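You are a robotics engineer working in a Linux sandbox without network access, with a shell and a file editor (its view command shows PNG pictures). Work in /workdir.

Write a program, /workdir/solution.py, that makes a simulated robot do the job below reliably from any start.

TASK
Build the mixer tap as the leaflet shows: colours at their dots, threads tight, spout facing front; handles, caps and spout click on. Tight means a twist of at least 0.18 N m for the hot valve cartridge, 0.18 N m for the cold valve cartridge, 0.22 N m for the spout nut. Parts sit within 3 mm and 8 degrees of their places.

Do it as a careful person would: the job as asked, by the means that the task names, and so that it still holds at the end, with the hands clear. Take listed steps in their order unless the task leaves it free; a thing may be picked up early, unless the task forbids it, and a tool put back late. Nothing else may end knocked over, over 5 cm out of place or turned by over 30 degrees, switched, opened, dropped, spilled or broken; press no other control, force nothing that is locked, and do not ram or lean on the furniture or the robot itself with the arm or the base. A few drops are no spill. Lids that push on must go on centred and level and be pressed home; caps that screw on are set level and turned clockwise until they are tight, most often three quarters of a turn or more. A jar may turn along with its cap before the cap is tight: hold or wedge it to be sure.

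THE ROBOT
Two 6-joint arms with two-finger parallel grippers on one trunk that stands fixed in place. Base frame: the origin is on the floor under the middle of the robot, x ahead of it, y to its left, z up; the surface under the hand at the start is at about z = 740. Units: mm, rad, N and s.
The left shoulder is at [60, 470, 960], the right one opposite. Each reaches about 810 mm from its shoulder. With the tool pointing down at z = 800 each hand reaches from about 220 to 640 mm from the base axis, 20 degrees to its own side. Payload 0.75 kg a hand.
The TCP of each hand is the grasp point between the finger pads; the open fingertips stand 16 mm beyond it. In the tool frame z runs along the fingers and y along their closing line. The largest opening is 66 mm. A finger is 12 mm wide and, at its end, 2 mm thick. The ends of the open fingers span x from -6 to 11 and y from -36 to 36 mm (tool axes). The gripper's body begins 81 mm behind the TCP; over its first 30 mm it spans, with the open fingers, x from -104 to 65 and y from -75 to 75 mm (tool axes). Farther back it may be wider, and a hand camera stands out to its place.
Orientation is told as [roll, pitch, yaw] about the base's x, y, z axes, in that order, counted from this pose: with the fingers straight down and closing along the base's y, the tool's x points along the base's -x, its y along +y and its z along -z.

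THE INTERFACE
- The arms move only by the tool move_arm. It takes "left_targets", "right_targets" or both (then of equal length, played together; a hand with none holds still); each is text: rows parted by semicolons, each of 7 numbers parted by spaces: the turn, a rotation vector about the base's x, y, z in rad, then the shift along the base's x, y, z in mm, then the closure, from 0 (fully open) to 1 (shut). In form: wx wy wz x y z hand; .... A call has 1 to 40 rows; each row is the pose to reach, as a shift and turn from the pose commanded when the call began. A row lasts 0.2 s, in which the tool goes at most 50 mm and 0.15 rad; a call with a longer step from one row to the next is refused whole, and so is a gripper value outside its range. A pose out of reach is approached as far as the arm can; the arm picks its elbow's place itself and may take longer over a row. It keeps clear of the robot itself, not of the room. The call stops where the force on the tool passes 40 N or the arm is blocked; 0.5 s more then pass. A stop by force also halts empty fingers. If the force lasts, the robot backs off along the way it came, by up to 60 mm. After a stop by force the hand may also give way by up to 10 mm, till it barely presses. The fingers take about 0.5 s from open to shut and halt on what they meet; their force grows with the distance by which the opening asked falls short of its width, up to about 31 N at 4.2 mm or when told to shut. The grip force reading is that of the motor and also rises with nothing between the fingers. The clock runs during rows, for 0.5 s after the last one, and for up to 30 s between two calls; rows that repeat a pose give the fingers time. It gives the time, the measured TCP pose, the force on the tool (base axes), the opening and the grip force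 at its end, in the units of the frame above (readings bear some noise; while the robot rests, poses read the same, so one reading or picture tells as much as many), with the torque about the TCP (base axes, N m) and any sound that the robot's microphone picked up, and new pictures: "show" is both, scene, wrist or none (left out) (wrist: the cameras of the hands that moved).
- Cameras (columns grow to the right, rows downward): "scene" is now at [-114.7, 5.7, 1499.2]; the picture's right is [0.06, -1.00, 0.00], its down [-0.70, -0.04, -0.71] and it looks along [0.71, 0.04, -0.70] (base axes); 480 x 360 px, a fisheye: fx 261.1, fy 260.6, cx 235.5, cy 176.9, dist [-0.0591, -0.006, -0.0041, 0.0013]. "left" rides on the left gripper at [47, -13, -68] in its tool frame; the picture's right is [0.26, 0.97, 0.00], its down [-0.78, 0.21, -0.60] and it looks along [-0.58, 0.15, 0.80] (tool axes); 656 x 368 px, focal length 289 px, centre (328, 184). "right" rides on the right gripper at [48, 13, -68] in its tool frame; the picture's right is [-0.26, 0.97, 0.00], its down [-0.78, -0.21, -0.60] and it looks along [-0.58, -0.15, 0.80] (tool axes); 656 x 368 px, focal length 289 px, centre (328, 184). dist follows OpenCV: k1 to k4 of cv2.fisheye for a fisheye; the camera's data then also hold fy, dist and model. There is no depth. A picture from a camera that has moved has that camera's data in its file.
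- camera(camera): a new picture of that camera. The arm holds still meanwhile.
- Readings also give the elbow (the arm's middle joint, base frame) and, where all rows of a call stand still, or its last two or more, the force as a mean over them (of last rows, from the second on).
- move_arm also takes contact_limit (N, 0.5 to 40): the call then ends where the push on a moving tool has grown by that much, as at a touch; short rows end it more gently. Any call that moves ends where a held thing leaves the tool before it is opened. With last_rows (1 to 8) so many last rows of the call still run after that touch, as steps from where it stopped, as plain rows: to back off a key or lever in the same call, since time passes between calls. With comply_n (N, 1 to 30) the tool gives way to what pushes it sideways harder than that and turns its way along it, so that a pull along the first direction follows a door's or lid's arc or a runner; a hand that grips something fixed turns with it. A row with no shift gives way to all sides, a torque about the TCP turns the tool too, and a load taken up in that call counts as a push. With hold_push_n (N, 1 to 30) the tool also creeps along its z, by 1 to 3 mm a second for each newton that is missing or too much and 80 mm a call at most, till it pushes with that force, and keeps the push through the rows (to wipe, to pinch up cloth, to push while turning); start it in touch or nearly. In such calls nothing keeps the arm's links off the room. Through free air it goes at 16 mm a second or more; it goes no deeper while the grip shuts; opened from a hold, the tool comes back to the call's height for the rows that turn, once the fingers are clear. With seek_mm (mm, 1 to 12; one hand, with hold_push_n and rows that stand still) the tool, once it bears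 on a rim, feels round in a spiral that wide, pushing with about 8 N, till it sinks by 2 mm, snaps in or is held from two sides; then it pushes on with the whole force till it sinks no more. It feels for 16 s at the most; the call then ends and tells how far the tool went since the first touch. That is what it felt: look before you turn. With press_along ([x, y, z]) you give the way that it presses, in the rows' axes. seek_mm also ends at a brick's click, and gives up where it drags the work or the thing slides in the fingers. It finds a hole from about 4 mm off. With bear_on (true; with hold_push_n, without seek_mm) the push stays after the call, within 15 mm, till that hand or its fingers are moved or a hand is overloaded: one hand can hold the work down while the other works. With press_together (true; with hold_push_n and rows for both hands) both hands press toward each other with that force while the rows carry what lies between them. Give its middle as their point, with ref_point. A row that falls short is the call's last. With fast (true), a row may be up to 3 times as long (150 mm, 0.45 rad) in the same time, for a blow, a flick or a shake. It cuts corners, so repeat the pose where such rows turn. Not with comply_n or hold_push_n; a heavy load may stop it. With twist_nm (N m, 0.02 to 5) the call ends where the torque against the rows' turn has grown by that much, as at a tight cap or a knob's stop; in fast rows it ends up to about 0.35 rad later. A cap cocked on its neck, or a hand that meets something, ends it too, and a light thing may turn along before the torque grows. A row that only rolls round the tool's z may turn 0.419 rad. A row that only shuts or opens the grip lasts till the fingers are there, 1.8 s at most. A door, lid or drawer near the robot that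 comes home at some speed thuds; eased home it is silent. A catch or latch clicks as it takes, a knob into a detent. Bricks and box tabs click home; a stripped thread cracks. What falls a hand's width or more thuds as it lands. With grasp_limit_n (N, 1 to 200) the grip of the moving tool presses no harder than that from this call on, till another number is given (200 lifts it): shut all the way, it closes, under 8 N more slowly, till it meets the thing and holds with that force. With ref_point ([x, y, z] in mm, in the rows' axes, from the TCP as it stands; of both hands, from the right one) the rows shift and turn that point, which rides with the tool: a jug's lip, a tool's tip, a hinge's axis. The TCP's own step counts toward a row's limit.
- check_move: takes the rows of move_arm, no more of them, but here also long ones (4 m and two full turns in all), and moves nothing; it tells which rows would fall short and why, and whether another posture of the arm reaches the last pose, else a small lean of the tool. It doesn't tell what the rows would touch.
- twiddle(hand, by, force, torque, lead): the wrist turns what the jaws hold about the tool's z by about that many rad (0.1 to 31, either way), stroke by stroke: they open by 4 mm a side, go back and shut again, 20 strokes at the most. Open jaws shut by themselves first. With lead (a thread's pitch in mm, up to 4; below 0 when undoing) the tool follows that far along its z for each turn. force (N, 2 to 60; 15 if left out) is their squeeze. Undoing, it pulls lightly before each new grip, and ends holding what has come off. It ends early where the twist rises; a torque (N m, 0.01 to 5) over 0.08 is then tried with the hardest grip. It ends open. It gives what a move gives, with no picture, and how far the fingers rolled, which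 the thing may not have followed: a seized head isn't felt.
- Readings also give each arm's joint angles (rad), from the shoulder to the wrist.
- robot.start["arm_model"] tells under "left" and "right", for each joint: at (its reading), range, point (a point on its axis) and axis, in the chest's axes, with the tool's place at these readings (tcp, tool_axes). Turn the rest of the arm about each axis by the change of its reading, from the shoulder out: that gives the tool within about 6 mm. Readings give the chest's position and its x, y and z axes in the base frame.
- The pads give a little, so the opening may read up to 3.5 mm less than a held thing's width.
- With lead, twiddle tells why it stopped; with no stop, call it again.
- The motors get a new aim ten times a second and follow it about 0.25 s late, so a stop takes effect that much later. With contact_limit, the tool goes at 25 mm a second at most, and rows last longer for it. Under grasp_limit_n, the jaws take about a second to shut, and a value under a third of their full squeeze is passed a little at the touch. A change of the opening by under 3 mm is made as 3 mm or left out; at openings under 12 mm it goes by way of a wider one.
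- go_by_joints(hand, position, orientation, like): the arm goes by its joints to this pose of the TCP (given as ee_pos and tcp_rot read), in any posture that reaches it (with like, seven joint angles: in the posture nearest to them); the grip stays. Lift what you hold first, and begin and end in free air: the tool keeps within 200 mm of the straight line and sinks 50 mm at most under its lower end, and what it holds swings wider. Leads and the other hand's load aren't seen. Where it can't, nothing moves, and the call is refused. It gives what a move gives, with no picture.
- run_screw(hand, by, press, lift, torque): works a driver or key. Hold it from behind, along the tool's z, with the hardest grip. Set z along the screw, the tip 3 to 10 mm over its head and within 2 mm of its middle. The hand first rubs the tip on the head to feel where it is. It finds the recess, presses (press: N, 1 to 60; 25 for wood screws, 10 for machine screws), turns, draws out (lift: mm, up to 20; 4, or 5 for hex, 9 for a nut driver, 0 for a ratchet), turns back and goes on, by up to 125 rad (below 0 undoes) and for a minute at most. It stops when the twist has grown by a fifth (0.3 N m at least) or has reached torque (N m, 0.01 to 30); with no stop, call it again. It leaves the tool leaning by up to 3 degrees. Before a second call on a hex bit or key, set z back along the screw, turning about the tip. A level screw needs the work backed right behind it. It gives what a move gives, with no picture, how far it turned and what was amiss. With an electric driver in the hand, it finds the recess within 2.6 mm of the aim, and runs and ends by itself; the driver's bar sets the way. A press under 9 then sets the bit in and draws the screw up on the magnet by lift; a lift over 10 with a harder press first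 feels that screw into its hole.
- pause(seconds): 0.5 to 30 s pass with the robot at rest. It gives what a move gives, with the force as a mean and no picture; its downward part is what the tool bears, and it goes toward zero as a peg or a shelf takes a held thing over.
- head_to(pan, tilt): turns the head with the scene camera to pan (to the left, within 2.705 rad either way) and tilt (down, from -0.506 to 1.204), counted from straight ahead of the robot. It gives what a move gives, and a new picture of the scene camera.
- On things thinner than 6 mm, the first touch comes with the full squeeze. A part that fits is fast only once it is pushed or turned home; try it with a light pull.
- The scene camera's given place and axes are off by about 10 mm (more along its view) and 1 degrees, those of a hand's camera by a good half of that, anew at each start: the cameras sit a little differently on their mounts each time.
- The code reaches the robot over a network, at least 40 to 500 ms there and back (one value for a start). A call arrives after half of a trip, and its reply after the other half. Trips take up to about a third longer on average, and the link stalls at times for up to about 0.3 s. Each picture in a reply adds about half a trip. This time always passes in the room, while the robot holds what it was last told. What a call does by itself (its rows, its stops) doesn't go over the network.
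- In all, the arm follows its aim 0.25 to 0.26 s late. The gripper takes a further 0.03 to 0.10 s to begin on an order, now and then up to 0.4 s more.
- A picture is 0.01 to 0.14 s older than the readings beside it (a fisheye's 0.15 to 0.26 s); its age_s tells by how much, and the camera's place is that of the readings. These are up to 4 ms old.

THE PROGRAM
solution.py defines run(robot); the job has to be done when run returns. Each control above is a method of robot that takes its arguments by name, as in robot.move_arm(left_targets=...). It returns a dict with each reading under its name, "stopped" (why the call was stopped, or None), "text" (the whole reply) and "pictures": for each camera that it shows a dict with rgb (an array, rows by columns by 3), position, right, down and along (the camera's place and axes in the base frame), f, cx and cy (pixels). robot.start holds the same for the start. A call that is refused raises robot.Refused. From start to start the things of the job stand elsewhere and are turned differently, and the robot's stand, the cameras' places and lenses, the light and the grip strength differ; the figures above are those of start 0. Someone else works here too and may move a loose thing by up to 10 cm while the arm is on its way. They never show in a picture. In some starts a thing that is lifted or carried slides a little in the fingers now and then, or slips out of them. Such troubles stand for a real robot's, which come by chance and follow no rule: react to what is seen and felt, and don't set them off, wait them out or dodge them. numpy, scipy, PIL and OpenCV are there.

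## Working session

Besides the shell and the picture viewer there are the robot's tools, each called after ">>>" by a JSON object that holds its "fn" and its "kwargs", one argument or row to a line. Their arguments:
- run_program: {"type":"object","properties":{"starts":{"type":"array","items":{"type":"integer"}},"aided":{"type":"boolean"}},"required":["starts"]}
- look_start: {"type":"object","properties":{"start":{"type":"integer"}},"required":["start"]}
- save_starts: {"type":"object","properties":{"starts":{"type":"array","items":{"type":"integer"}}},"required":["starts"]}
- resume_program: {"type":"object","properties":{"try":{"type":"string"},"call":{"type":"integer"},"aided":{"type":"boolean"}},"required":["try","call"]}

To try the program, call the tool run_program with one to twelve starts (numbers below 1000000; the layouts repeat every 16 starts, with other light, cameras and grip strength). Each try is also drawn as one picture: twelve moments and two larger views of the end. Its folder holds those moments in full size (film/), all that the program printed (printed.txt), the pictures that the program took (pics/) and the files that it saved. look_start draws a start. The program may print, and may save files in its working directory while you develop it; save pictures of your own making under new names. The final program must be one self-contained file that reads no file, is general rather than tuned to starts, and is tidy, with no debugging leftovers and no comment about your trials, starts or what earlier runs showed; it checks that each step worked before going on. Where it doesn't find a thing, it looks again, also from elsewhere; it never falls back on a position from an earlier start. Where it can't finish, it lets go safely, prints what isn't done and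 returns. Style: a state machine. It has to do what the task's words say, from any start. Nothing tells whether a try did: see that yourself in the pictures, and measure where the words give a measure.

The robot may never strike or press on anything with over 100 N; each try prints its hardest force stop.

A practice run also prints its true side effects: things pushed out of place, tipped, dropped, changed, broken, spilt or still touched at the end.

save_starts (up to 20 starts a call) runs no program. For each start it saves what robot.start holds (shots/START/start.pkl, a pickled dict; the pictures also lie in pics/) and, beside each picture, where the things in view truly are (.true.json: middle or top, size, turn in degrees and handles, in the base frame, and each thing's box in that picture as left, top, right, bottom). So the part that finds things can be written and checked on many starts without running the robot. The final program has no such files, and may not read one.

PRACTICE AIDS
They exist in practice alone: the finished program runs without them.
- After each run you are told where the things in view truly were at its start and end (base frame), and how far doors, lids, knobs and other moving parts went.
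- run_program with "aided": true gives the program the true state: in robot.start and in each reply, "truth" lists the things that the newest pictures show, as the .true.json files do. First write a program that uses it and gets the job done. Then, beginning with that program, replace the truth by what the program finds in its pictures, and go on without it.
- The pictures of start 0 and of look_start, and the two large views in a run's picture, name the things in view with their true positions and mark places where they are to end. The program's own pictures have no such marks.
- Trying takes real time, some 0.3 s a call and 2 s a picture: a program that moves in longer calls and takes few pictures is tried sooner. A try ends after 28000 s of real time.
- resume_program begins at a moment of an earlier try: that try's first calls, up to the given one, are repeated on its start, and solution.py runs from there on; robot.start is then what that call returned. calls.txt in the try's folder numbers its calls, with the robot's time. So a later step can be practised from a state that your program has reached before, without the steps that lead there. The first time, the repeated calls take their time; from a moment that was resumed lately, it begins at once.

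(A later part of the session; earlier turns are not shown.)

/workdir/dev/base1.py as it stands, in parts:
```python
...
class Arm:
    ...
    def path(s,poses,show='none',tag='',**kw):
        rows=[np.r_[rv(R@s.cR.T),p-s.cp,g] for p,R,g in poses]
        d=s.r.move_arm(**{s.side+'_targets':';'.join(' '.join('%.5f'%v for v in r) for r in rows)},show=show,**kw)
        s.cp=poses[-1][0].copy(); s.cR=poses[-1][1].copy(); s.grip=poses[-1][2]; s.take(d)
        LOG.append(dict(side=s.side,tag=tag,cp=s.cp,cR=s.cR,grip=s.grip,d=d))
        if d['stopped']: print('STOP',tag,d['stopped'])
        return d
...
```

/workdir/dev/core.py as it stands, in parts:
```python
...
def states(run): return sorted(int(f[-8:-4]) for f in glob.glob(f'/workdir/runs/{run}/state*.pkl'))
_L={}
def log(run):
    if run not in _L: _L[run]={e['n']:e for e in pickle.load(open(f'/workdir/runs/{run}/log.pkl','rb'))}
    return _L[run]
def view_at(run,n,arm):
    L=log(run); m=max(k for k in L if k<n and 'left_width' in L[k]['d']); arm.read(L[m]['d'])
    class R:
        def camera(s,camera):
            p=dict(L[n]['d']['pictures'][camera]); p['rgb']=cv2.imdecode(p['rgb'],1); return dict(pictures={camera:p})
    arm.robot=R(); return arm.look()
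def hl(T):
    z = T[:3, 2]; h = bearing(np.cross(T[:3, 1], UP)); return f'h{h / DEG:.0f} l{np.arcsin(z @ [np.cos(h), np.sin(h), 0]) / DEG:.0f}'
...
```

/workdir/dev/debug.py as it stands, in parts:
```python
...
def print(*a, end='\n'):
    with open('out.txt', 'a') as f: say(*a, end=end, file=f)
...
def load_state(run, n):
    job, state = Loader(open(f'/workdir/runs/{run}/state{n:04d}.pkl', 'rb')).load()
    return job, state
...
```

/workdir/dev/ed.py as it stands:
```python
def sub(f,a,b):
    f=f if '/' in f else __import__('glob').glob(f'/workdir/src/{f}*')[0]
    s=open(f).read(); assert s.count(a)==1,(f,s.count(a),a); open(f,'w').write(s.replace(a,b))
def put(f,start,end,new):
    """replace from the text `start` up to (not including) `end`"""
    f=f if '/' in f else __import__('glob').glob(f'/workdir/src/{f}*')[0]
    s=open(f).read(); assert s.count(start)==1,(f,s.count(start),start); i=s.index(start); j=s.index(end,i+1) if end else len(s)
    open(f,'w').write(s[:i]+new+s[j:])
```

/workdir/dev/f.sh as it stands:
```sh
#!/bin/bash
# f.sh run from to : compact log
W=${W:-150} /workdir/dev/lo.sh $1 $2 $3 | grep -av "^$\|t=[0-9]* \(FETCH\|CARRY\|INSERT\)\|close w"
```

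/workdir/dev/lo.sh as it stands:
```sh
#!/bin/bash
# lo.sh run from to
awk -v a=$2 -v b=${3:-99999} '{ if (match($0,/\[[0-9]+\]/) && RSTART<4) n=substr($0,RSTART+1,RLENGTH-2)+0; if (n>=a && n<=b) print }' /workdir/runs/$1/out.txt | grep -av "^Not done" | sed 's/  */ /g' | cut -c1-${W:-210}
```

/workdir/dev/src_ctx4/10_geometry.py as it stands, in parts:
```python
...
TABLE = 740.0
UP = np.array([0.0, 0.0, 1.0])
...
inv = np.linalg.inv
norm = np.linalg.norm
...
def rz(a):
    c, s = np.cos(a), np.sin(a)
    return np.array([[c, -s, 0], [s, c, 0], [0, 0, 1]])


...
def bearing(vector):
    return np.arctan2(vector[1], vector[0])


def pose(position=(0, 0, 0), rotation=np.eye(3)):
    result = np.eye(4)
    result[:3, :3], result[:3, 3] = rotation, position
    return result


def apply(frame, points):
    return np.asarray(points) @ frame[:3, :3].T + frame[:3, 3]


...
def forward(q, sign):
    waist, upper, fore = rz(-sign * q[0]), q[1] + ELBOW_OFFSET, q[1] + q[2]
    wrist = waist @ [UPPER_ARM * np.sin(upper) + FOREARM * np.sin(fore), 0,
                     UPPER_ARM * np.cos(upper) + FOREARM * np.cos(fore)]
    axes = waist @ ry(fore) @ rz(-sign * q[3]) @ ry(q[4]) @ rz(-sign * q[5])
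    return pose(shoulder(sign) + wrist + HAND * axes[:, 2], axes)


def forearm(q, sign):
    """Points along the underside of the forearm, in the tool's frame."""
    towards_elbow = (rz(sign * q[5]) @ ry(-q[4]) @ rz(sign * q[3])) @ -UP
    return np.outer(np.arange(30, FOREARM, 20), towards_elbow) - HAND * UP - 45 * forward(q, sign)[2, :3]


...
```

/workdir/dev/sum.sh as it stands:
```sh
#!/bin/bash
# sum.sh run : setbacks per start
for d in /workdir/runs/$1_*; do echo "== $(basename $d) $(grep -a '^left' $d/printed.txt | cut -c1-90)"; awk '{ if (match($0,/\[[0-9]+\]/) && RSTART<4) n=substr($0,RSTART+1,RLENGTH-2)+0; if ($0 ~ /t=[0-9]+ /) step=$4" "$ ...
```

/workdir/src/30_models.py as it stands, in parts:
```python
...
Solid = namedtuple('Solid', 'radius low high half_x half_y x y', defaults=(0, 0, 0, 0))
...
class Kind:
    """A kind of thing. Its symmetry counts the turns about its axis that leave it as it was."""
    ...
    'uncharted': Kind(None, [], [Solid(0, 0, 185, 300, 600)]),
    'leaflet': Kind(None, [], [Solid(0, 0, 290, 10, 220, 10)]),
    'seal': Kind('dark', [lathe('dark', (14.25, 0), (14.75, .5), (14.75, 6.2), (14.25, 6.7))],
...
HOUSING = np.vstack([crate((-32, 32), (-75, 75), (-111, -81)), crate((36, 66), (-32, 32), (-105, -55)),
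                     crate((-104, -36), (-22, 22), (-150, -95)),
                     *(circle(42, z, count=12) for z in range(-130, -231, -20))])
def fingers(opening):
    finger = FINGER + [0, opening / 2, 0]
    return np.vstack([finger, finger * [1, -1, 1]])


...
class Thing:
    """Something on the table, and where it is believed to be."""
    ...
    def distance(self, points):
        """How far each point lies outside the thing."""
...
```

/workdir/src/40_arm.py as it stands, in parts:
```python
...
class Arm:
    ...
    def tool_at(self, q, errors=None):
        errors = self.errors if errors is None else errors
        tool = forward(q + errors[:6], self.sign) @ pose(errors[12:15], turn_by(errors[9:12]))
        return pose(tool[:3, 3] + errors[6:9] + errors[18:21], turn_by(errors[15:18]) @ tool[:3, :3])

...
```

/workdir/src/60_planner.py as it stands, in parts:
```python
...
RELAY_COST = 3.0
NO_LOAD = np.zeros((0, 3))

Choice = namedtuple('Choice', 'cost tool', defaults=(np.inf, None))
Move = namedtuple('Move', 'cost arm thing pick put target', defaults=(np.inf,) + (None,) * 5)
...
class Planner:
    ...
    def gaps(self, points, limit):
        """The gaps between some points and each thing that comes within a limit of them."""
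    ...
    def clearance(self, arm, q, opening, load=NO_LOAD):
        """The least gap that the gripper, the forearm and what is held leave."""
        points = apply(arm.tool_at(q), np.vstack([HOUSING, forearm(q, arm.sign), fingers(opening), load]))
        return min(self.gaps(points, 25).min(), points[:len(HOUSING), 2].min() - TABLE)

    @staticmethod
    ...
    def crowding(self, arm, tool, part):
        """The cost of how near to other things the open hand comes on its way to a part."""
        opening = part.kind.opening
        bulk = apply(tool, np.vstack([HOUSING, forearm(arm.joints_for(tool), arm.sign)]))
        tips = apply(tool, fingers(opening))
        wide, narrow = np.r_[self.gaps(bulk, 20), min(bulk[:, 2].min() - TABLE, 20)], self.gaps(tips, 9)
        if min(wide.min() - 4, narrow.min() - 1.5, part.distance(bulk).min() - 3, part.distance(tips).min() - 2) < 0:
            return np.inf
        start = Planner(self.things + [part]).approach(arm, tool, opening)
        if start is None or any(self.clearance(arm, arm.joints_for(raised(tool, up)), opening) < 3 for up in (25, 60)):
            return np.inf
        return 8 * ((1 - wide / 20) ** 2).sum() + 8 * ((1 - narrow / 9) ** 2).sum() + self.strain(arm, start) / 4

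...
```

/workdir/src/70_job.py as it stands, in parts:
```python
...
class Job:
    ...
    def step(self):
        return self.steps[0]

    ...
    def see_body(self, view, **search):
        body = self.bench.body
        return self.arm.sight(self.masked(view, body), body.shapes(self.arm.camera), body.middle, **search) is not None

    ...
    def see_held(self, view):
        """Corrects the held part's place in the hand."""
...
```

```bash
cd /workdir; N=30 dev/sum.sh 042
```

```text
== 042_start16 left [] clock 1674
 144 (red cartridge) INSERT: the red cartridge does not go in
 658 (shroud ) FETCH: the shroud is not where it was
 688 (shroud ) INSERT: the shroud does not go in
== 042_start17 left ['blue cartridge', 'gland ring', 'nut', 'shroud', 'shroud', 'red handle', 'blue handl
 273 (blue cartridge) FETCH: the right arm was stopped: out of reach
   x8
== 042_start20 left [] clock 1551
 652 (blue handle) CHOOSE: neither hand can get the blue handle to its place
 705 (blue handle) INSERT: the blue handle does not go in
== 042_start21 left ['red cartridge', 'blue cartridge', 'gland ring', 'nut', 'shroud', 'shroud', 'red han
 72 (seal ) FETCH: the seal is not where it was
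 106 (red cartridge) FETCH: the left arm was stopped: out of reach
 108 (red cartridge) RECOVER: the left arm was stopped: out of reach
 114 (red cartridge) FETCH: the left arm was stopped: out of reach
 116 (red cartridge) RECOVER: the left arm was stopped: out of reach
   x2
 124 (red cartridge) FETCH: the left arm was stopped: out of reach
 126 (red cartridge) RECOVER: the left arm was stopped: out of reach
   x2
== 042_start22 left [] clock 1924
== 042_start23 left ['blue cartridge', 'gland ring', 'nut', 'shroud', 'shroud', 'red handle', 'blue handl
 83 (seal ) FETCH: the right fingers did not close well on the part
 249 (blue cartridge) FETCH: the left arm was stopped: out of reach
   x8
== 042_start24 left [] clock 1943
 80 (seal ) FETCH: the right arm was stopped: stopped in row 4 (right hand): the held thing left the tool
 139 (red cartridge) INSERT: the red cartridge does not go in
   x2
 326 (blue cartridge) INSERT: the blue cartridge does not go in
 552 (nut ) INSERT: the nut does not go in
 555 (nut ) INSERT: the left hand did not get to its place
 792 (shroud ) INSERT: the left hand did not get to its place
   x2
 830 (shroud ) INSERT: the shroud does not go in
 859 (shroud ) INSERT: the left hand did not get to its place
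== 042_start25 left [] clock 1728
 659 (shroud ) INSERT: the shroud does not go in
 747 (blue handle) INSERT: the right arm was stopped: stopped in row 3 (right hand): the force on the tool passed its limit at 40 N (the rea
 762 (blue handle) INSERT: the blue handle does not go in
 784 (blue handle) INSERT: the right arm was stopped: stopped in row 3 (right hand): the force on the tool passed its limit at 41 N (the rea
 817 (blue handle) INSERT: the blue handle does not go in
== 042_start26 left [] clock 1705
 43 (seal ) FETCH: the seal is not where it was
 108 (red cartridge) LAY_DOWN: the left arm was stopped: out of reach
== 042_start29 left ['seal', 'red cartridge', 'blue cartridge', 'gland ring', 'nut', 'shroud', 'shroud', 
 75 (seal ) FETCH: the seal is not where it was
 133 (seal ) INSPECT: the seal does not sit on the tap
 143 (seal ) FETCH: the right fingers did not close well on the part
 173 (seal ) INSPECT: the seal does not sit on the tap
 183 (seal ) FETCH: the right fingers did not close well on the part
   x2
 202 (seal ) FETCH: the seal is not where it was
 231 (seal ) SURVEY: the seal was not found
   x2
== 042_start30 left [] clock 2057
 258 (blue cartridge) FETCH: the left hand did not get to its place
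   x4
 325 (blue cartridge) FETCH: the blue cartridge is not where it was
 687 (shroud ) FETCH: the right hand did not get to its place
== 042_start31 left ['seal', 'red cartridge', 'blue cartridge', 'gland ring', 'nut', 'shroud', 'shroud', 
 43 (seal ) FETCH: the left hand did not get to its place
   x8
 193 (seal ) INSPECT: the seal does not sit on the tap
   x2
 232 (seal ) FETCH: the right fingers did not close well on the part
   x2
```

```bash
cd /workdir; cp -r src dev/src_ctx5; cat > /tmp/e.py <<'E'
exec(open('/workdir/dev/ed.py').read())
sub('30',"""    'leaflet': Kind(""","""    'trunk': Kind(None, [], [Solid(0, 0, 849, 191, 560), Solid(110, 0, 1000, x=60, y=470), Solid(110, 0, 1000, x=60, y=-470)]),
    'leaflet': Kind(""")
sub('60',"NO_LOAD = np.zeros((0, 3))\n","NO_LOAD = np.zeros((0, 3))\nTRUNK = Thing('trunk', pose())\n")
sub('60','''        points = apply(arm.tool_at(q), np.vstack([HOUSING, forearm(q, arm.sign), fingers(opening), load]))
        return min(self.gaps(points, 25).min(), points[:len(HOUSING), 2].min() - TABLE)
''','''        gripper = np.vstack([HOUSING, fingers(opening), load])
        points = apply(arm.tool_at(q), np.vstack([gripper, forearm(q, arm.sign)]))
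        gap, read = min(self.gaps(points, 25).min(), points[:len(HOUSING), 2].min() - TABLE), forward(q, arm.sign)
        return gap if read[0, 3] > 460 else min(gap, TRUNK.distance(apply(read, gripper)).min())
''')
sub('60',"for up in (25, 60)):","for up in (0, 25, 60)):")
E
python3 /tmp/e.py; grep -n "for up in" src/60*; dev/f.sh 042_start29 60 205
```

```text
100:        if start is None or any(self.clearance(arm, arm.joints_for(raised(tool, up)), opening) < 3 for up in (0, 25, 60)):
 [60] fit see_body 0.97 300 r[-0.2 0. -0. ] t[-0.3 -0. 0.6]
 [60] found [] 0.5
 [62] fit see_body 0.97 365 r[0.1 0.1 0. ] t[-0.4 0.1 -0.5]
 [62] fit see_part 0.87 33 r[-0. -0. 0.6] t[ 0.3 -3.5 0. ]
 [62] found [] 0.0
 [64] fit see_body 0.98 227 r[0.1 0.1 0. ] t[-0.1 -0.2 -0.7]
 [64] found [] 0.0
 [68] fit see_body 1.00 245 r[ 0.1 0. -0. ] t[-0.2 0.2 0.1]
 [68] fit see_part 0.86 31 r[ 0. -0. -0.9] t[ 0.2 1.3 -0. ]
 [68] found [] 0.0
 [70] fit see_body 1.00 180 r[-0.1 0.1 0. ] t[-0.7 -0.4 -0.4]
 [70] fit see_part 0.74 70 r[ 0. -0. 0.5] t[ 0.3 -0.3 -0.2]
 [70] found [] 0.0
 [72] fit see_body 0.98 60 r[-0. -0. -0.] t[ 0.1 -0.2 -0. ]
 [72] fit see_part 0.93 43 r[ 0. -0. -0.6] t[0.6 1.8 0. ]
 [72] found [] 0.0
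[72] t=224 CHOOSE seal
 plan left 1.1 at [446. 215. 744.] pick h-30 l-20 put h160 l-20 to [560. 81. 790.] cpu 18.3
 [75] fit see_body 1.00 29 r[-0. 0. 0.] t[ 0. -0. 0.]
 [75] fit see_part 0.30 14 r[ 0. 0. -0.] t[-0.8 4.4 0.1]
FETCH: the seal is not where it was
[75] t=259 RECOVER seal
[77] t=264 SURVEY seal
 [81] fit see_body 0.98 178 r[-0. 0. -0.1] t[-0.3 -0.4 0. ]
 [81] found [('blue cartridge', [446.0, 208.0, 753.0])] 0.6
 [84] fit see_body 0.96 242 r[-0. -0. -0.] t[ 0.1 -0.1 -0.2]
 [84] found [('seal', [323.0, -207.0, 744.0])] 0.0
[84] t=298 CHOOSE seal
 plan right 3.6 at [ 323. -207. 744.] pick h40 l-40 put h-140 l-40 to [560. 81. 790.] cpu 6.4
 [86] fit see_body 0.00 0 r[0. 0. 0.] t[0. 0. 0.]
 [86] fit see_part 1.00 47 r[ 0. -0. 0.] t[ 0.1 0.2 -0.3]
 [90] come miss [ 0.4 0.7 -0.9] a0.2
 [94] fit see_held 0.93 25 r[ 0.1 0.7 -0.2] t[ 0.8 -0.3 1.5]
 [94] fit see_body 0.93 255 r[-0. -0.2 -0.1] t[ 0.1 0.3 -0.1]
 [99] come foot [-0.4 0.4 55.6] tilt 0.2
 [100] fit see_held 0.85 22 r[ 0.7 3.7 -1. ] t[ 0.3 -0.2 3.1]
 [100] fit see_body 1.00 323 r[-0. -0.1 0. ] t[-0.2 0.1 -0.1]
 [100] sink foot [ 0.3 0.5 55. ] tilt 0.6
 [102] settle foot [ 0.2 0. 53.3] tilt 0.4
 [103] sink foot [ 0.8 0.5 49.8] tilt 0.5
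[105] t=346 INSPECT seal
 [107] fit see_body 0.99 222 r[0.1 0.1 0.1] t[-0.1 0.3 0. ]
 [107] fit measure 1.00 37 r[ 0.5 -0.2 -0. ] t[ 0. 0. -0.4]
 [109] fit see_body 0.96 286 r[-0.1 0.1 -0.1] t[-0.4 -0.5 -0.5]
 [109] fit measure 0.97 36 r[ 0.3 -0.3 0. ] t[-0.2 0.1 -0.2]
 measured seal (array([ 0.4, -0.3, -0. ]), array([ 0. , 0.2, -0.4]))
 truth [('valve seal', [505.0, -177.0, 743.0], 0, -157.0), ('valve seal', [540.0, 76.0, 790.0], 0, -90.0)]
[109] t=357 CHOOSE seal
 plan right 1.1 at [ 524. -172. 744.] pick h-20 l20 put h40 l20 to [559. -71. 790.] cpu 1.1
 [111] fit see_body 0.95 191 r[-0.1 0.1 0.1] t[-0.4 -0.2 -0.3]
 [111] fit see_part 0.92 36 r[-0. -0. 0.9] t[-1. -1.4 0. ]
 [111] fit see_part 1.00 50 r[ 0. -0. 0.] t[-0.8 1.9 -0.1]
 [114] come miss [ 0.4 0.6 -0.5] a0.5
 [118] fit see_held 1.00 29 r[-0.2 -1.7 -0.4] t[-0.5 -0.3 6.1]
 [118] fit see_body 0.91 381 r[-0.1 0.1 -0.1] t[-0.1 -0.2 -0.2]
 [122] come foot [ 0.6 0.2 57.6] tilt 0.1
 [123] fit see_held 0.97 28 r[-0.2 -0.6 -0.4] t[ 0.1 -0.1 4.9]
 [123] fit see_body 0.85 323 r[ 0. -0. -0.] t[0.1 0. 0.2]
 [124] sink foot [ 0.5 0.4 55.8] tilt 0.1
 [125] settle foot [ 0.2 -0.2 52.2] tilt 0.2
 [127] sink foot [ 0.7 0.6 50. ] tilt 0.1
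[129] t=393 INSPECT seal
 [131] fit see_body 0.99 326 r[-0.1 0. -0. ] t[-0. -0.3 0.2]
 [131] fit measure 0.95 38 r[-0.3 2. -0. ] t[1.9 1.1 0.4]
 [133] fit see_body 0.99 272 r[ 0. 0.1 -0. ] t[-0.2 0.3 -0.3]
 [133] fit measure 0.80 33 r[-0.5 -2.3 0. ] t[-0.5 1.1 1.9]
 measured seal (array([-1. , -0.6, 0. ]), array([1.5, 0.9, 0.3]))
INSPECT: the seal does not sit on the tap
[133] t=402 RECOVER seal
[135] t=407 SURVEY seal
[137] t=416 CHOOSE seal
 plan right 2.0 at [561. -70. 791.] pick h30 l20 put h40 l20 to [559. -71. 790.] cpu 2.0
 [140] fit see_body 0.98 339 r[-0. 0. -0.] t[-0.1 -0.2 0. ]
 [140] fit see_part 0.78 32 r[-0. 0. 0.6] t[ 0. -1. -0.]
 [140] fit see_part 0.65 32 r[-0. 0. -0.] t[-0.1 -0. 0. ]
 [143] come miss [ 0.1 -0.6 -1.6] a0.6
[144] t=438 RECOVER seal
[146] t=443 SURVEY seal
[148] t=453 CHOOSE seal
 plan right 2.4 at [560. -70. 791.] pick h50 l20 put h50 l20 to [559. -71. 790.] cpu 1.7
 [151] fit see_body 0.88 294 r[-0.1 0.1 -0. ] t[-0.2 -0.1 -0.2]
 [151] fit see_part 0.72 36 r[0. 0. 0.] t[-1.9 -0.8 -0. ]
 [154] come miss [-0.2 0. -0.5] a0.2
 [158] fit see_held 0.67 16 r[-0. -1.7 -0.1] t[-0.1 0.4 -0.6]
 [158] fit see_body 0.95 334 r[ 0.1 -0. -0.1] t[-0.1 0. 0.1]
 [162] come foot [-0.2 -0.6 54.6] tilt 0.2
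 [163] fit see_held 0.75 18 r[ 0. -2.3 0. ] t[ 0.1 0.5 -0.7]
 [163] fit see_body 0.92 332 r[-0. -0. 0.] t[ 0.1 -0.2 -0.1]
 [163] sink foot [-0.3 -0.5 54.6] tilt 0.3
 [165] settle foot [-0.2 -0.6 51. ] tilt 0.0
 [167] sink foot [-0.2 -0.5 50.6] tilt 0.1
[169] t=495 INSPECT seal
 [171] fit see_body 0.99 330 r[-0. -0. 0.1] t[-0.2 0. 0.3]
 [171] fit measure 0.77 30 r[-1.3 0.4 -0. ] t[1.2 3.1 1.5]
 [173] fit see_body 0.98 253 r[-0. 0.1 -0. ] t[-0.1 0.2 -0.3]
 [173] fit measure 0.63 26 r[-0.1 -0. 0. ] t[ 0. -0.4 -0.3]
 measured seal (array([-2. , -0.2, 0. ]), array([-0.3, 1.1, 2.5]))
INSPECT: the seal does not sit on the tap
[173] t=503 RECOVER seal
[175] t=508 SURVEY seal
[177] t=517 CHOOSE seal
 plan right 1.8 at [559. -70. 793.] pick h70 l18 put h10 l20 to [559. -71. 790.] cpu 2.0
 [180] fit see_body 0.99 297 r[-0. 0.1 0. ] t[-0.1 -0.1 0. ]
 [180] fit see_part 0.56 27 r[-0. -0. -0.] t[0. 1.4 0. ]
 [183] come miss [-0.6 -0.8 -1.4] a0.2
[184] t=538 RECOVER seal
[186] t=542 SURVEY seal
[188] t=553 CHOOSE seal
 plan right 2.3 at [559. -68. 793.] pick h-110 l-18 put h-160 l-20 to [559. -71. 790.] cpu 2.0
 [191] fit see_body 0.99 255 r[-0. 0.1 0.1] t[-0.3 0.3 -0. ]
 [191] fit see_part 0.84 41 r[-0. 0. 0.] t[ 2.6 5.4 -0. ]
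 [194] come miss [-0.1 -0.2 -2.8] a0.4
[195] t=574 RECOVER seal
[197] t=578 SURVEY seal
[199] t=588 CHOOSE seal
 plan right 3.2 at [561. -63. 793.] pick h90 l28 put h10 l30 to [559. -71. 790.] cpu 1.9
 [202] fit see_body 0.97 269 r[ 0.1 -0. 0.1] t[-0.1 0.2 0.2]
 [202] fit see_part 0.90 62 r[ 0. -0. -0.5] t[-0. 5.3 0.3]
 [202] fit see_part 0.37 19 r[0. 0. 0.] t[-1. -3.8 -0. ]
FETCH: the seal is not where it was
[202] t=601 RECOVER seal
[204] t=606 SURVEY seal
```

```bash
cd /workdir; cat dev/sh.py; cat > /tmp/t.py <<'E'
exec(open('/workdir/dev/core.py').read())
L=log('042_start29')
for n in sorted(L):
    if 100<n<205 and L[n]['d'].get('truth') and L[n]['name']=='camera':
        print(n,[(t['name'][:5],t['centre'],t['tilt']) for t in L[n]['d']['truth'] if 'seal' in t['name'] or 'body' in t['name']])
for n in (143,144,155,184,195): print(n,L[n]['d']['right_width'])
E
python3 /tmp/t.py; python3 dev/sh.py 042_start29 118_0 123_0 131_1 133_1 140_2 151_1 171_1 173_1 180_1 --crop -c 3
```

```text
import sys,glob,cv2,numpy as np,argparse
a=argparse.ArgumentParser();a.add_argument('run');a.add_argument('ns',nargs='*');a.add_argument('-c',type=int,default=3);a.add_argument('-s',type=float,default=.5);a.add_argument('--crop');a.add_argument('--raw',action='store_true');a.add_argument('-g',type=float,default=1);a.add_argument('--last',type=int)
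a=a.parse_args();d=glob.glob('/workdir/runs/'+(f'{int(a.run):03d}_*' if a.run.isdigit() else a.run))[0]
def want(n): return not a.ns or any((int(s.split('-')[0])<=n<=int(s.split('-')[-1])) if '_' not in s else False for s in a.ns)
ims=[]
if a.raw:
    import pickle
    for e in pickle.load(open(d+'/log.pkl','rb')):
        if want(e['n']):
            for c,p in (e['d'].get('pictures') or {}).items():
                if p['rgb'].ndim<3: p['rgb']=cv2.imdecode(p['rgb'],1)
                im=p['rgb'][...,::-1] if c=='scene' else p['rgb'][::-1,::-1,::-1]
                ims.append((f"{e['n']}",cv2.resize(np.ascontiguousarray(im),None,fx=2,fy=2,interpolation=cv2.INTER_CUBIC)))
else:
    for f in sorted(glob.glob(d+'/o*.jpg')):
        k=f.split('/')[-1][1:-4]
        if want(int(k.split('_')[0])) or k.lstrip('0') in a.ns: ims.append((k if a.crop else '',cv2.imread(f)))
if a.last: ims=ims[-a.last:]
x0,y0,x1,y1=map(int,a.crop.split(',')) if a.crop else (0,0,9999,9999)
out=[]
for k,i in ims:
    i=cv2.resize((255*(i[y0:y1,x0:x1]/255)**a.g).astype(np.uint8),None,fx=a.s,fy=a.s,interpolation=cv2.INTER_AREA if a.s<1 else cv2.INTER_CUBIC);cv2.putText(i,k,(3,14),0,.5,(0,255,255),1);out.append(i)
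h=max(i.shape[0] for i in out);w=max(i.shape[1] for i in out);W=np.zeros((h*((len(out)+a.c-1)//a.c),w*a.c,3),np.uint8)
for k,i in enumerate(out): W[k//a.c*h:k//a.c*h+i.shape[0],k%a.c*w:k%a.c*w+i.shape[1]]=i
cv2.imwrite('/workdir/pics/m.png',W);print(len(out),W.shape)
107 [('valve', [505.0, -177.0, 743.0], 0), ('valve', [540.0, 76.0, 790.0], 0)]
109 [('valve', [505.0, -177.0, 743.0], 0), ('valve', [540.0, 76.0, 790.0], 0)]
111 [('valve', [505.0, -177.0, 743.0], 0)]
118 [('valve', [542.0, -75.0, 818.0], 0), ('valve', [540.0, 76.0, 790.0], 0)]
123 [('valve', [542.0, -75.0, 801.0], 0), ('valve', [540.0, 76.0, 790.0], 0)]
131 [('valve', [542.0, -75.0, 792.0], 6), ('valve', [540.0, 76.0, 790.0], 0)]
133 [('valve', [542.0, -75.0, 792.0], 6)]
140 [('valve', [542.0, -75.0, 792.0], 6), ('valve', [540.0, 76.0, 790.0], 0)]
151 [('valve', [543.0, -74.0, 792.0], 9)]
158 [('valve', [540.0, -67.0, 809.0], 9)]
163 [('valve', [541.0, -68.0, 796.0], 10)]
171 [('valve', [542.0, -67.0, 791.0], 22), ('valve', [540.0, 76.0, 790.0], 0)]
173 [('valve', [542.0, -67.0, 791.0], 22)]
180 [('valve', [542.0, -67.0, 791.0], 22)]
191 [('valve', [542.0, -67.0, 791.0], 22)]
202 [('valve', [542.0, -69.0, 791.0], 22), ('valve', [540.0, 76.0, 790.0], 0)]
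143 39.5
144 24.4
155 23.1
184 27.6
195 28.3usage: sh.py [-h] [-c C] [-s S] [--crop CROP] [--raw] [-g G] [--last LAST]
             run [ns ...]
sh.py: error: argument --crop: expected one argument
```

```bash
cd /workdir; python3 dev/sh.py 042_start29 94_0 100_0 118_0 123_0 131_1 133_1 158_0 163_0 171_1 --crop 330,100,980,560 -s .8 -c 3
```

```text
9 (1104, 1560, 3)
```

View /workdir/pics/m.png

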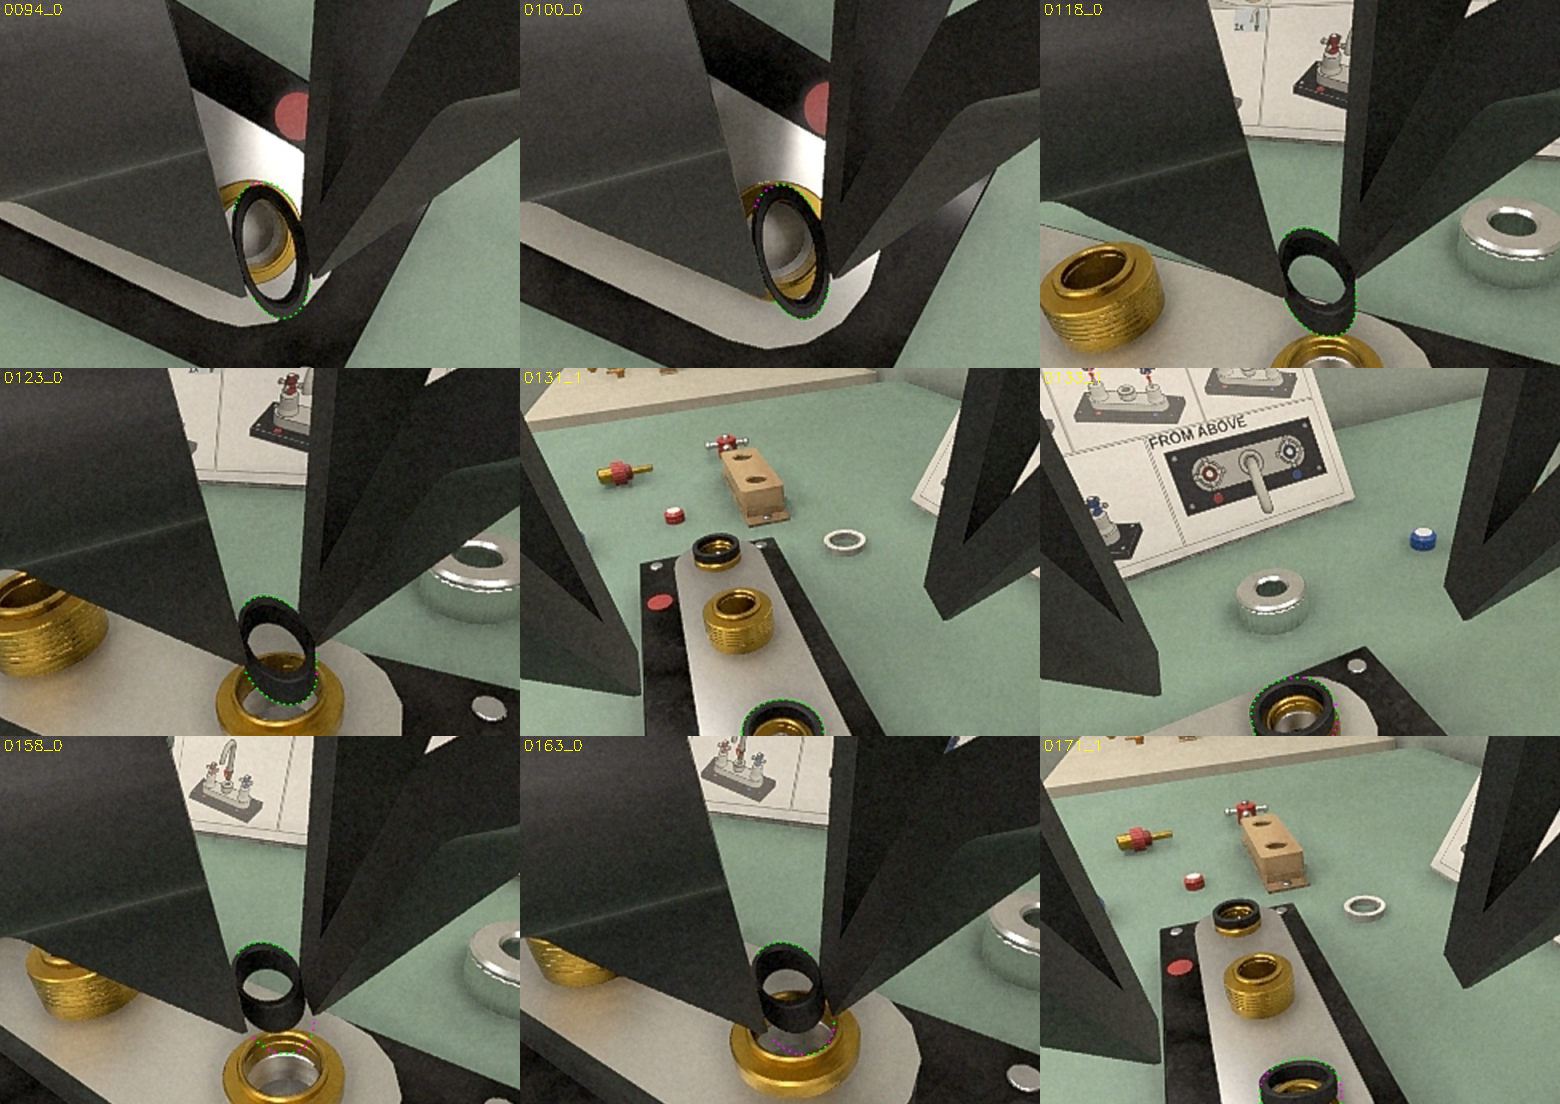

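```bash
cd /workdir; dev/f.sh 042_start31 36 62; echo ...; dev/f.sh 042_start31 150 240 | grep -v "see_body\|found"; echo; dev/f.sh 042_start30 250 280
```

```text
 [37] fit see_body 0.99 173 r[ 0.1 -0.3 -0. ] t[ 0.4 -0. 0.2]
 [37] found [('blue cap', [667.0, -234.0, 745.0]), ('nut', [618.0, -125.0, 753.0])] 1.0
 [39] fit see_body 0.97 151 r[ 0. 0.1 -0. ] t[-0.8 -0.3 0.7]
 [39] fit see_part 0.91 97 r[ 0. -0. 1.3] t[-0.5 0.9 -0.1]
 [39] fit see_part 0.85 91 r[-0.8 -0.1 -0.7] t[-1.4 -1.3 -0.2]
 [39] found [('gland ring', [600.0, -215.0, 744.0])] 0.2
[39] t=116 CHOOSE seal
 plan left 13.7 at [605. 28. 753.] pick h-151 l-12 put h12 l-10 to [322. 25. 753.] cpu 55.0
 [43] fit see_body 0.66 227 r[-0.1 0.1 0.3] t[-0.8 0.7 -1. ]
 [43] fit see_part 0.92 98 r[-0.7 1.2 -3.7] t[ 0.9 -1. 0.1]
FETCH: the left hand did not get to its place
[48] t=175 RECOVER seal
[50] t=180 SURVEY seal
[53] t=192 CHOOSE seal
 plan left 13.9 at [606. 27. 753.] pick h-154 l-11 put h12 l-10 to [322. 25. 753.] cpu 48.6
 [56] fit see_body 0.61 200 r[-0.1 0. 0.2] t[-0.1 -0.3 -0. ]
 [56] fit see_part 0.95 101 r[ 0.3 -0.6 -0.1] t[ 3.2 -5.1 -0. ]
[56] t=233 CHOOSE seal
 plan left 13.9 at [609. 22. 753.] pick h-154 l-18 put h12 l-17 to [322. 25. 753.] cpu 51.7
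 [58] fit see_body 0.82 256 r[-0. 0.1 -0.3] t[1. 0.9 0.1]
 [58] fit see_part 0.94 102 r[-0.3 0.5 -0.4] t[-1.2 -0.1 -0.1]
FETCH: the left hand did not get to its place
...
[152] t=684 RECOVER seal
[154] t=688 SURVEY seal
[157] t=700 CHOOSE seal
 plan left 20.3 at [610. 19. 753.] pick h-156 l-21 put h36 l-20 to [419. 54. 753.] cpu 70.7
 [160] fit see_part 0.93 100 r[ 0.3 -0.6 -0. ] t[ 1. -1.3 -0.1]
FETCH: the left hand did not get to its place
[164] t=750 RECOVER seal
[166] t=754 SURVEY seal
[169] t=766 CHOOSE seal
 plan right 0.5 at [337. -32. 744.] pick h40 l10 put h38 l10 to [525. -79. 790.] cpu 2.8
 [172] fit see_part 0.54 26 r[ 0. -0. -0.4] t[1.9 4.6 0.2]
 [172] fit see_part 1.00 48 r[ 0. -0.1 0. ] t[-0.2 -0.1 -0.3]
 [175] come miss [ 0.4 0.2 -0.3] a0.3
 [179] fit see_held 0.92 24 r[ 0. -3.5 1.2] t[-1.2 -0.2 2.6]
 [182] come foot [ 0.4 1. 53.9] tilt 0.5
 [183] fit see_held 0.78 21 r[ 0.1 -1.8 0.9] t[-0.8 -0. 1.7]
 [183] sink foot [-0.4 0.4 53.8] tilt 0.4
 [186] settle foot [-0.3 0.5 51.7] tilt 0.4
 [187] sink foot [-0.1 0.6 48.8] tilt 0.4
[189] t=811 INSPECT seal
 [191] fit measure 0.93 38 r[-0.4 1. 0. ] t[ 2.4 1.7 -0.1]
 [193] fit measure 0.76 32 r[-0.5 0.2 0. ] t[1.7 1.4 0.9]
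 measured seal (array([-0.5, 0.6, 0. ]), array([2.2, 1.4, 0.3]))
INSPECT: the seal does not sit on the tap
[193] t=819 RECOVER seal
[195] t=824 SURVEY seal
[197] t=833 CHOOSE seal
 plan right 2.3 at [527. -78. 791.] pick h18 l9 put h58 l10 to [525. -79. 790.] cpu 3.8
 [199] fit see_part 0.92 45 r[0. 0. 0.] t[ 0.2 0.2 -0. ]
 [202] come miss [-0.7 -0.3 -1. ] a0.2
 [206] fit see_held 0.90 28 r[ 0.1 -3.6 0.8] t[ 1.6 -0.2 2.3]
 [209] come foot [-1.2 -0.7 51.3] tilt 0.3
 [210] fit see_held 0.69 22 r[-0.1 -1.3 -0. ] t[ 3.3 -0. -1. ]
 [210] sink foot [-1.4 -1.3 52.6] tilt 0.3
 [211] settle foot [ 0.6 -0.1 51.7] tilt 0.3
 [215] sink foot [ 0.9 0.2 49.3] tilt 0.4
[217] t=876 INSPECT seal
 [219] fit measure 0.73 30 r[-0.3 -0.1 0. ] t[-4.3 2.8 0.4]
 [221] fit measure 0.84 36 r[-0.1 -1.2 -0. ] t[-5. 3.5 0.6]
 measured seal (array([-0.1, -0.8, -0. ]), array([-4.4, 3.3, -0.4]))
INSPECT: the seal does not sit on the tap
[221] t=884 RECOVER seal
[223] t=889 SURVEY seal
[225] t=897 CHOOSE seal
 plan right 2.8 at [520. -76. 790.] pick h-32 l21 put h58 l20 to [525. -79. 790.] cpu 3.7
 [228] fit see_part 0.69 34 r[-0. 0. 0.] t[-0.8 0.3 0. ]
 [232] come miss [-0.5 0.2 -0.4] a0.7
[233] t=920 RECOVER seal
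[235] t=925 SURVEY seal
[237] t=935 CHOOSE seal
 plan right 2.8 at [519. -76. 790.] pick h148 l-21 put h-112 l-20 to [525. -79. 790.] cpu 4.2
 [240] fit see_part 0.94 44 r[-0. -0. 0.] t[0.8 0. 0. ]

 [252] fit see_body 1.00 197 r[-0.1 0. 0. ] t[ 0. -0.4 0.2]
 [252] fit measure 0.86 56 r[-0.3 0.4 -0. ] t[-0.1 -0.7 -0.3]
 [254] fit see_body 0.97 421 r[0. 0.1 0. ] t[-0.3 0.2 0.3]
 [254] fit measure 0.88 58 r[ 0.1 0.1 -0. ] t[-0.4 0.1 -0.4]
 measured red cartridge (array([-0.2, 0.3, -0. ]), array([ 0. , -0.1, -1.3]))
 truth [('hot valve cartridge', [490.0, -74.0, 809.0], 0, 88.0), ('cold valve cartridge', [586.0, 15.0, 753.0], 90, 168.0)]
[254] t=546 CHOOSE blue cartridge
 plan left 8.9 at [579. 11. 753.] pick h167 l-33 put h36 l-33 to [319. 94. 753.] cpu 47.5
 [258] fit see_body 0.65 85 r[ 0. -0. 0.1] t[ 0.3 -0.4 -0. ]
 [258] fit see_part 0.95 93 r[0.1 0.5 0.5] t[ 0. -0.1 -0.1]
FETCH: the left hand did not get to its place
[262] t=603 RECOVER blue cartridge
[264] t=607 SURVEY blue cartridge
[267] t=619 CHOOSE blue cartridge
 plan left 10.5 at [579. 11. 753.] pick h168 l-33 put h36 l-33 to [319. 94. 753.] cpu 51.3
 [270] fit see_body 0.66 91 r[ 0. 0. -0.] t[-0.2 0.1 0. ]
 [270] fit see_part 0.97 59 r[-0. -0. -0.2] t[-0.1 -2.1 -0. ]
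 [270] fit see_part 0.96 95 r[ 0. 0.1 -0.4] t[ 0.1 0. -0.1]
FETCH: the left hand did not get to its place
[274] t=667 RECOVER blue cartridge
[276] t=672 SURVEY blue cartridge
[279] t=684 CHOOSE blue cartridge
 plan left 12.2 at [579. 11. 753.] pick h167 l-33 put h36 l-33 to [319. 94. 753.] cpu 60.0
```

```bash
cd /workdir; ls runs | tail -40 | tr '\n' ' '; du -sh runs; df -h . | tail -1; cat > dev/t71.py <<'E'
exec(open('/workdir/dev/core.py').read())
BOSS={0:(490,100),5:(490,100),9:(490,100),1:(490,-150),14:(490,-150),2:(490,50),3:(490,50),11:(490,50),12:(490,50),4:(490,150),6:(490,0),15:(490,0),7:(440,50),8:(440,100),10:(440,100),13:(540,0)}
TN={'seal':'valve seal','red cartridge':'hot valve','blue cartridge':'cold valve'}
def holds(run,name):
    L=log(run); k=int(run.split('start')[1])%16
    for s in states(run):
        job,st=load_state(run,s)
        if st not in('insert',) or name not in job.step.name: continue
        n=next((n for n in sorted(L) if n>s and L[n]['name']=='camera'),None)
        if n is None or any(s<t<n for t in states(run)): continue
        yield job,n,L,k
if __name__=='__main__':
  name=sys.argv[1]
  for run in [os.path.basename(d) for r in sys.argv[2:] for d in sorted(glob.glob(f'/workdir/runs/{r}*'))]:
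    for job,n,L,k in holds(run,name):
        arm=job.arm; v=view_at(run,n,arm); first=job.held; job.see_held(v); job.see_body(v,reach=0)
        seat=np.r_[BOSS[k][0],BOSS[k][1]+job.step.y,740]
        T=[t for t in L[n]['d']['truth'] if norm(np.array(t['centre'])[:2]-seat[:2])<20 and name.split()[-1] in t['name']]
        if not T: continue
        t=max(T,key=lambda t:t['centre'][2]); true=np.array(t['centre'])-seat
        tool=inv(job.seat(0))@arm.tool; h=bearing(np.cross(tool[:3,1],UP)); H={'seal':3.25,'cartridge':30.65,'gland ring':2.85,'nut':10.2,'shroud':19.5,'handle':14.4,'cap':5.6}[name]
        e=[rz(-h)@(apply(tool@p.place,H*UP)-true) for p in (job.gripped,first,job.held)]
        print(run[-7:],n,arm.side[0],hl(tool),'w',arm.width,'tilt',t['tilt'],*[x.round(1) for x in e])
    _L.clear()
E
python3 dev/t71.py seal 042 041 040
```

```text
035_start4 035_start7 036_start0 036_start13 036_start2 036_start3 036_start6 036_start7 037_start2 037_start3 038_start10 038_start11 038_start12 038_start14 038_start15 038_start5 038_start8 038_start9 039_start2 039_start3 040_start1 040_start13 040_start2 040_start4 041_start1 041_start13 041_start2 042_start16 042_start17 042_start20 042_start21 042_start22 042_start23 042_start24 042_start25 042_start26 042_start29 042_start30 042_start31 043_start1 3.7G	runs
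/dev/vda        252G  5.3G   76G   7% /
start16 61 l h-80 l-10 w 14.5 tilt 0 [-0.   0.  -0.4] [ 0.1  0.1 -1.1] [ 0.1  0.  -1. ]
start16 87 l h150 l-20 w 14.7 tilt 0 [ 0.3 -0.6 -0.1] [ 0.1 -0.5 -1.1] [ 0.1 -0.5 -1. ]
start17 54 r h40 l10 w 14.5 tilt 1 [-0.4  0.  -1. ] [ 0.5 -0.1 -1.5] [ 0.3 -0.  -1.2]
start17 77 r h-20 l-21 w 14.5 tilt 0 [ 0.6  0.4 -0.3] [ 0.   0.2 -1.2] [ 0.1  0.2 -1. ]
start20 55 l h-30 l-11 w 14.6 tilt 1 [-0.  -0.5 -1.3] [ 0.2 -0.2 -0.3] [ 0.1 -0.4 -1.4]
start20 75 l h-50 l19 w 14.3 tilt 1 [-1.5 -0.1  2.5] [-1.  -0.2 -0.3] [-1.2 -0.2 -0.1]
start21 58 l h-100 l-11 w 14.4 tilt 0 [-0.1  0.2  0.3] [ 0.2  0.1 -0.5] [ 0.2  0.1 -0.4]
start21 91 l h120 l-20 w 14.4 tilt 0 [-0.3  0.  -1. ] [ 0.3  0.1 -1.5] [ 0.3 -0.  -1.2]
start22 55 l h-40 l9 w 14.6 tilt 1 [ 0.4  0.5 -0.7] [ 0.5  0.6 -1.9] [ 0.3  0.6 -1.7]
start22 96 r h40 l10 w 14.6 tilt 1 [-0.5  0.3 -1.6] [-0.1  0.2 -2. ] [-0.4  0.2 -1.5]
start23 62 l h-70 l-10 w 14.7 tilt 1 [ 0.   0.6 -1.2] [ 0.4  0.8 -1.5] [ 0.4  0.8 -1.3]
start23 102 r h50 l9 w 14.5 tilt 1 [-0.5  0.5 -0.8] [ 0.1  0.4 -1.5] [-0.1  0.4 -1.2]
start24 57 l h-40 l-10 w 14.4 tilt 1 [ 0.3 -0.4  0.3] [ 0.2 -0.4 -0.3] [ 0.2 -0.5 -0.4]
start24 103 r h-120 l-20 w 14.3 tilt 179 [-1.3 -0.2 -0.9] [-0.8 -0.4 -1.1] [-0.5 -0.2 -1.5]
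start25 62 l h-40 l-0 w 14.5 tilt 1 [-0.5 -0.3 -1.7] [ 0.1 -0.2 -1.9] [ 0.1 -0.3 -1.9]
start25 90 l h100 l-31 w 14.5 tilt 1 [-0.3 -0.3  0.2] [-0.1 -0.4 -1. ] [-0.  -0.4 -1. ]
start26 64 l h-40 l9 w 14.6 tilt 0 [ 0.1  0.1 -1.3] [ 0.1  0.2 -1.9] [-0.7  0.4 -0.5]
start26 87 l h-80 l30 w 14.4 tilt 0 [-0.6 -0.4 -1.2] [-0.9 -0.2 -1. ] [ 0.  -0.4 -1.6]
start29 100 r h-140 l-41 w 14.6 tilt 1 [2.1 0.6 0.1] [0.6 0.4 0. ] [ 0.1  0.6 -0.8]
start29 123 r h40 l20 w 14.3 tilt 0 [-1.7 -0.   2.8] [-1.6  0.3 -0.3] [-2.   0.3  0. ]
start29 163 r h50 l18 w 14.3 tilt 10 [-7.4 -4.8  1.6] [-7.2 -4.5  1.9] [-7.4 -4.5  1.9]
start30 52 r h40 l9 w 14.4 tilt 0 [-0.4  0.1 -0.1] [ 0.4  0.  -0.9] [-0.1  0.2  0.1]
start30 80 r h30 l9 w 14.4 tilt 0 [ 0.7  0.3 -0.2] [ 0.9  0.2 -1.1] [ 0.9  0.3 -1. ]
start31 109 l h-40 l10 w 14.4 tilt 0 [-0.3 -0.1 -1. ] [ 0.7 -0.2 -1.2] [ 0.5 -0.3 -1.1]
start31 183 r h40 l10 w 14.8 tilt 0 [-0.5  0.4 -0.4] [ 0.1  0.5 -1.1] [-0.1  0.5 -1. ]
start31 210 r h60 l9 w 14.4 tilt 6 [ 1.3 -6.   0.2] [-0.5 -6.  -1.3] [-1.5 -6.2 -0.2]
```

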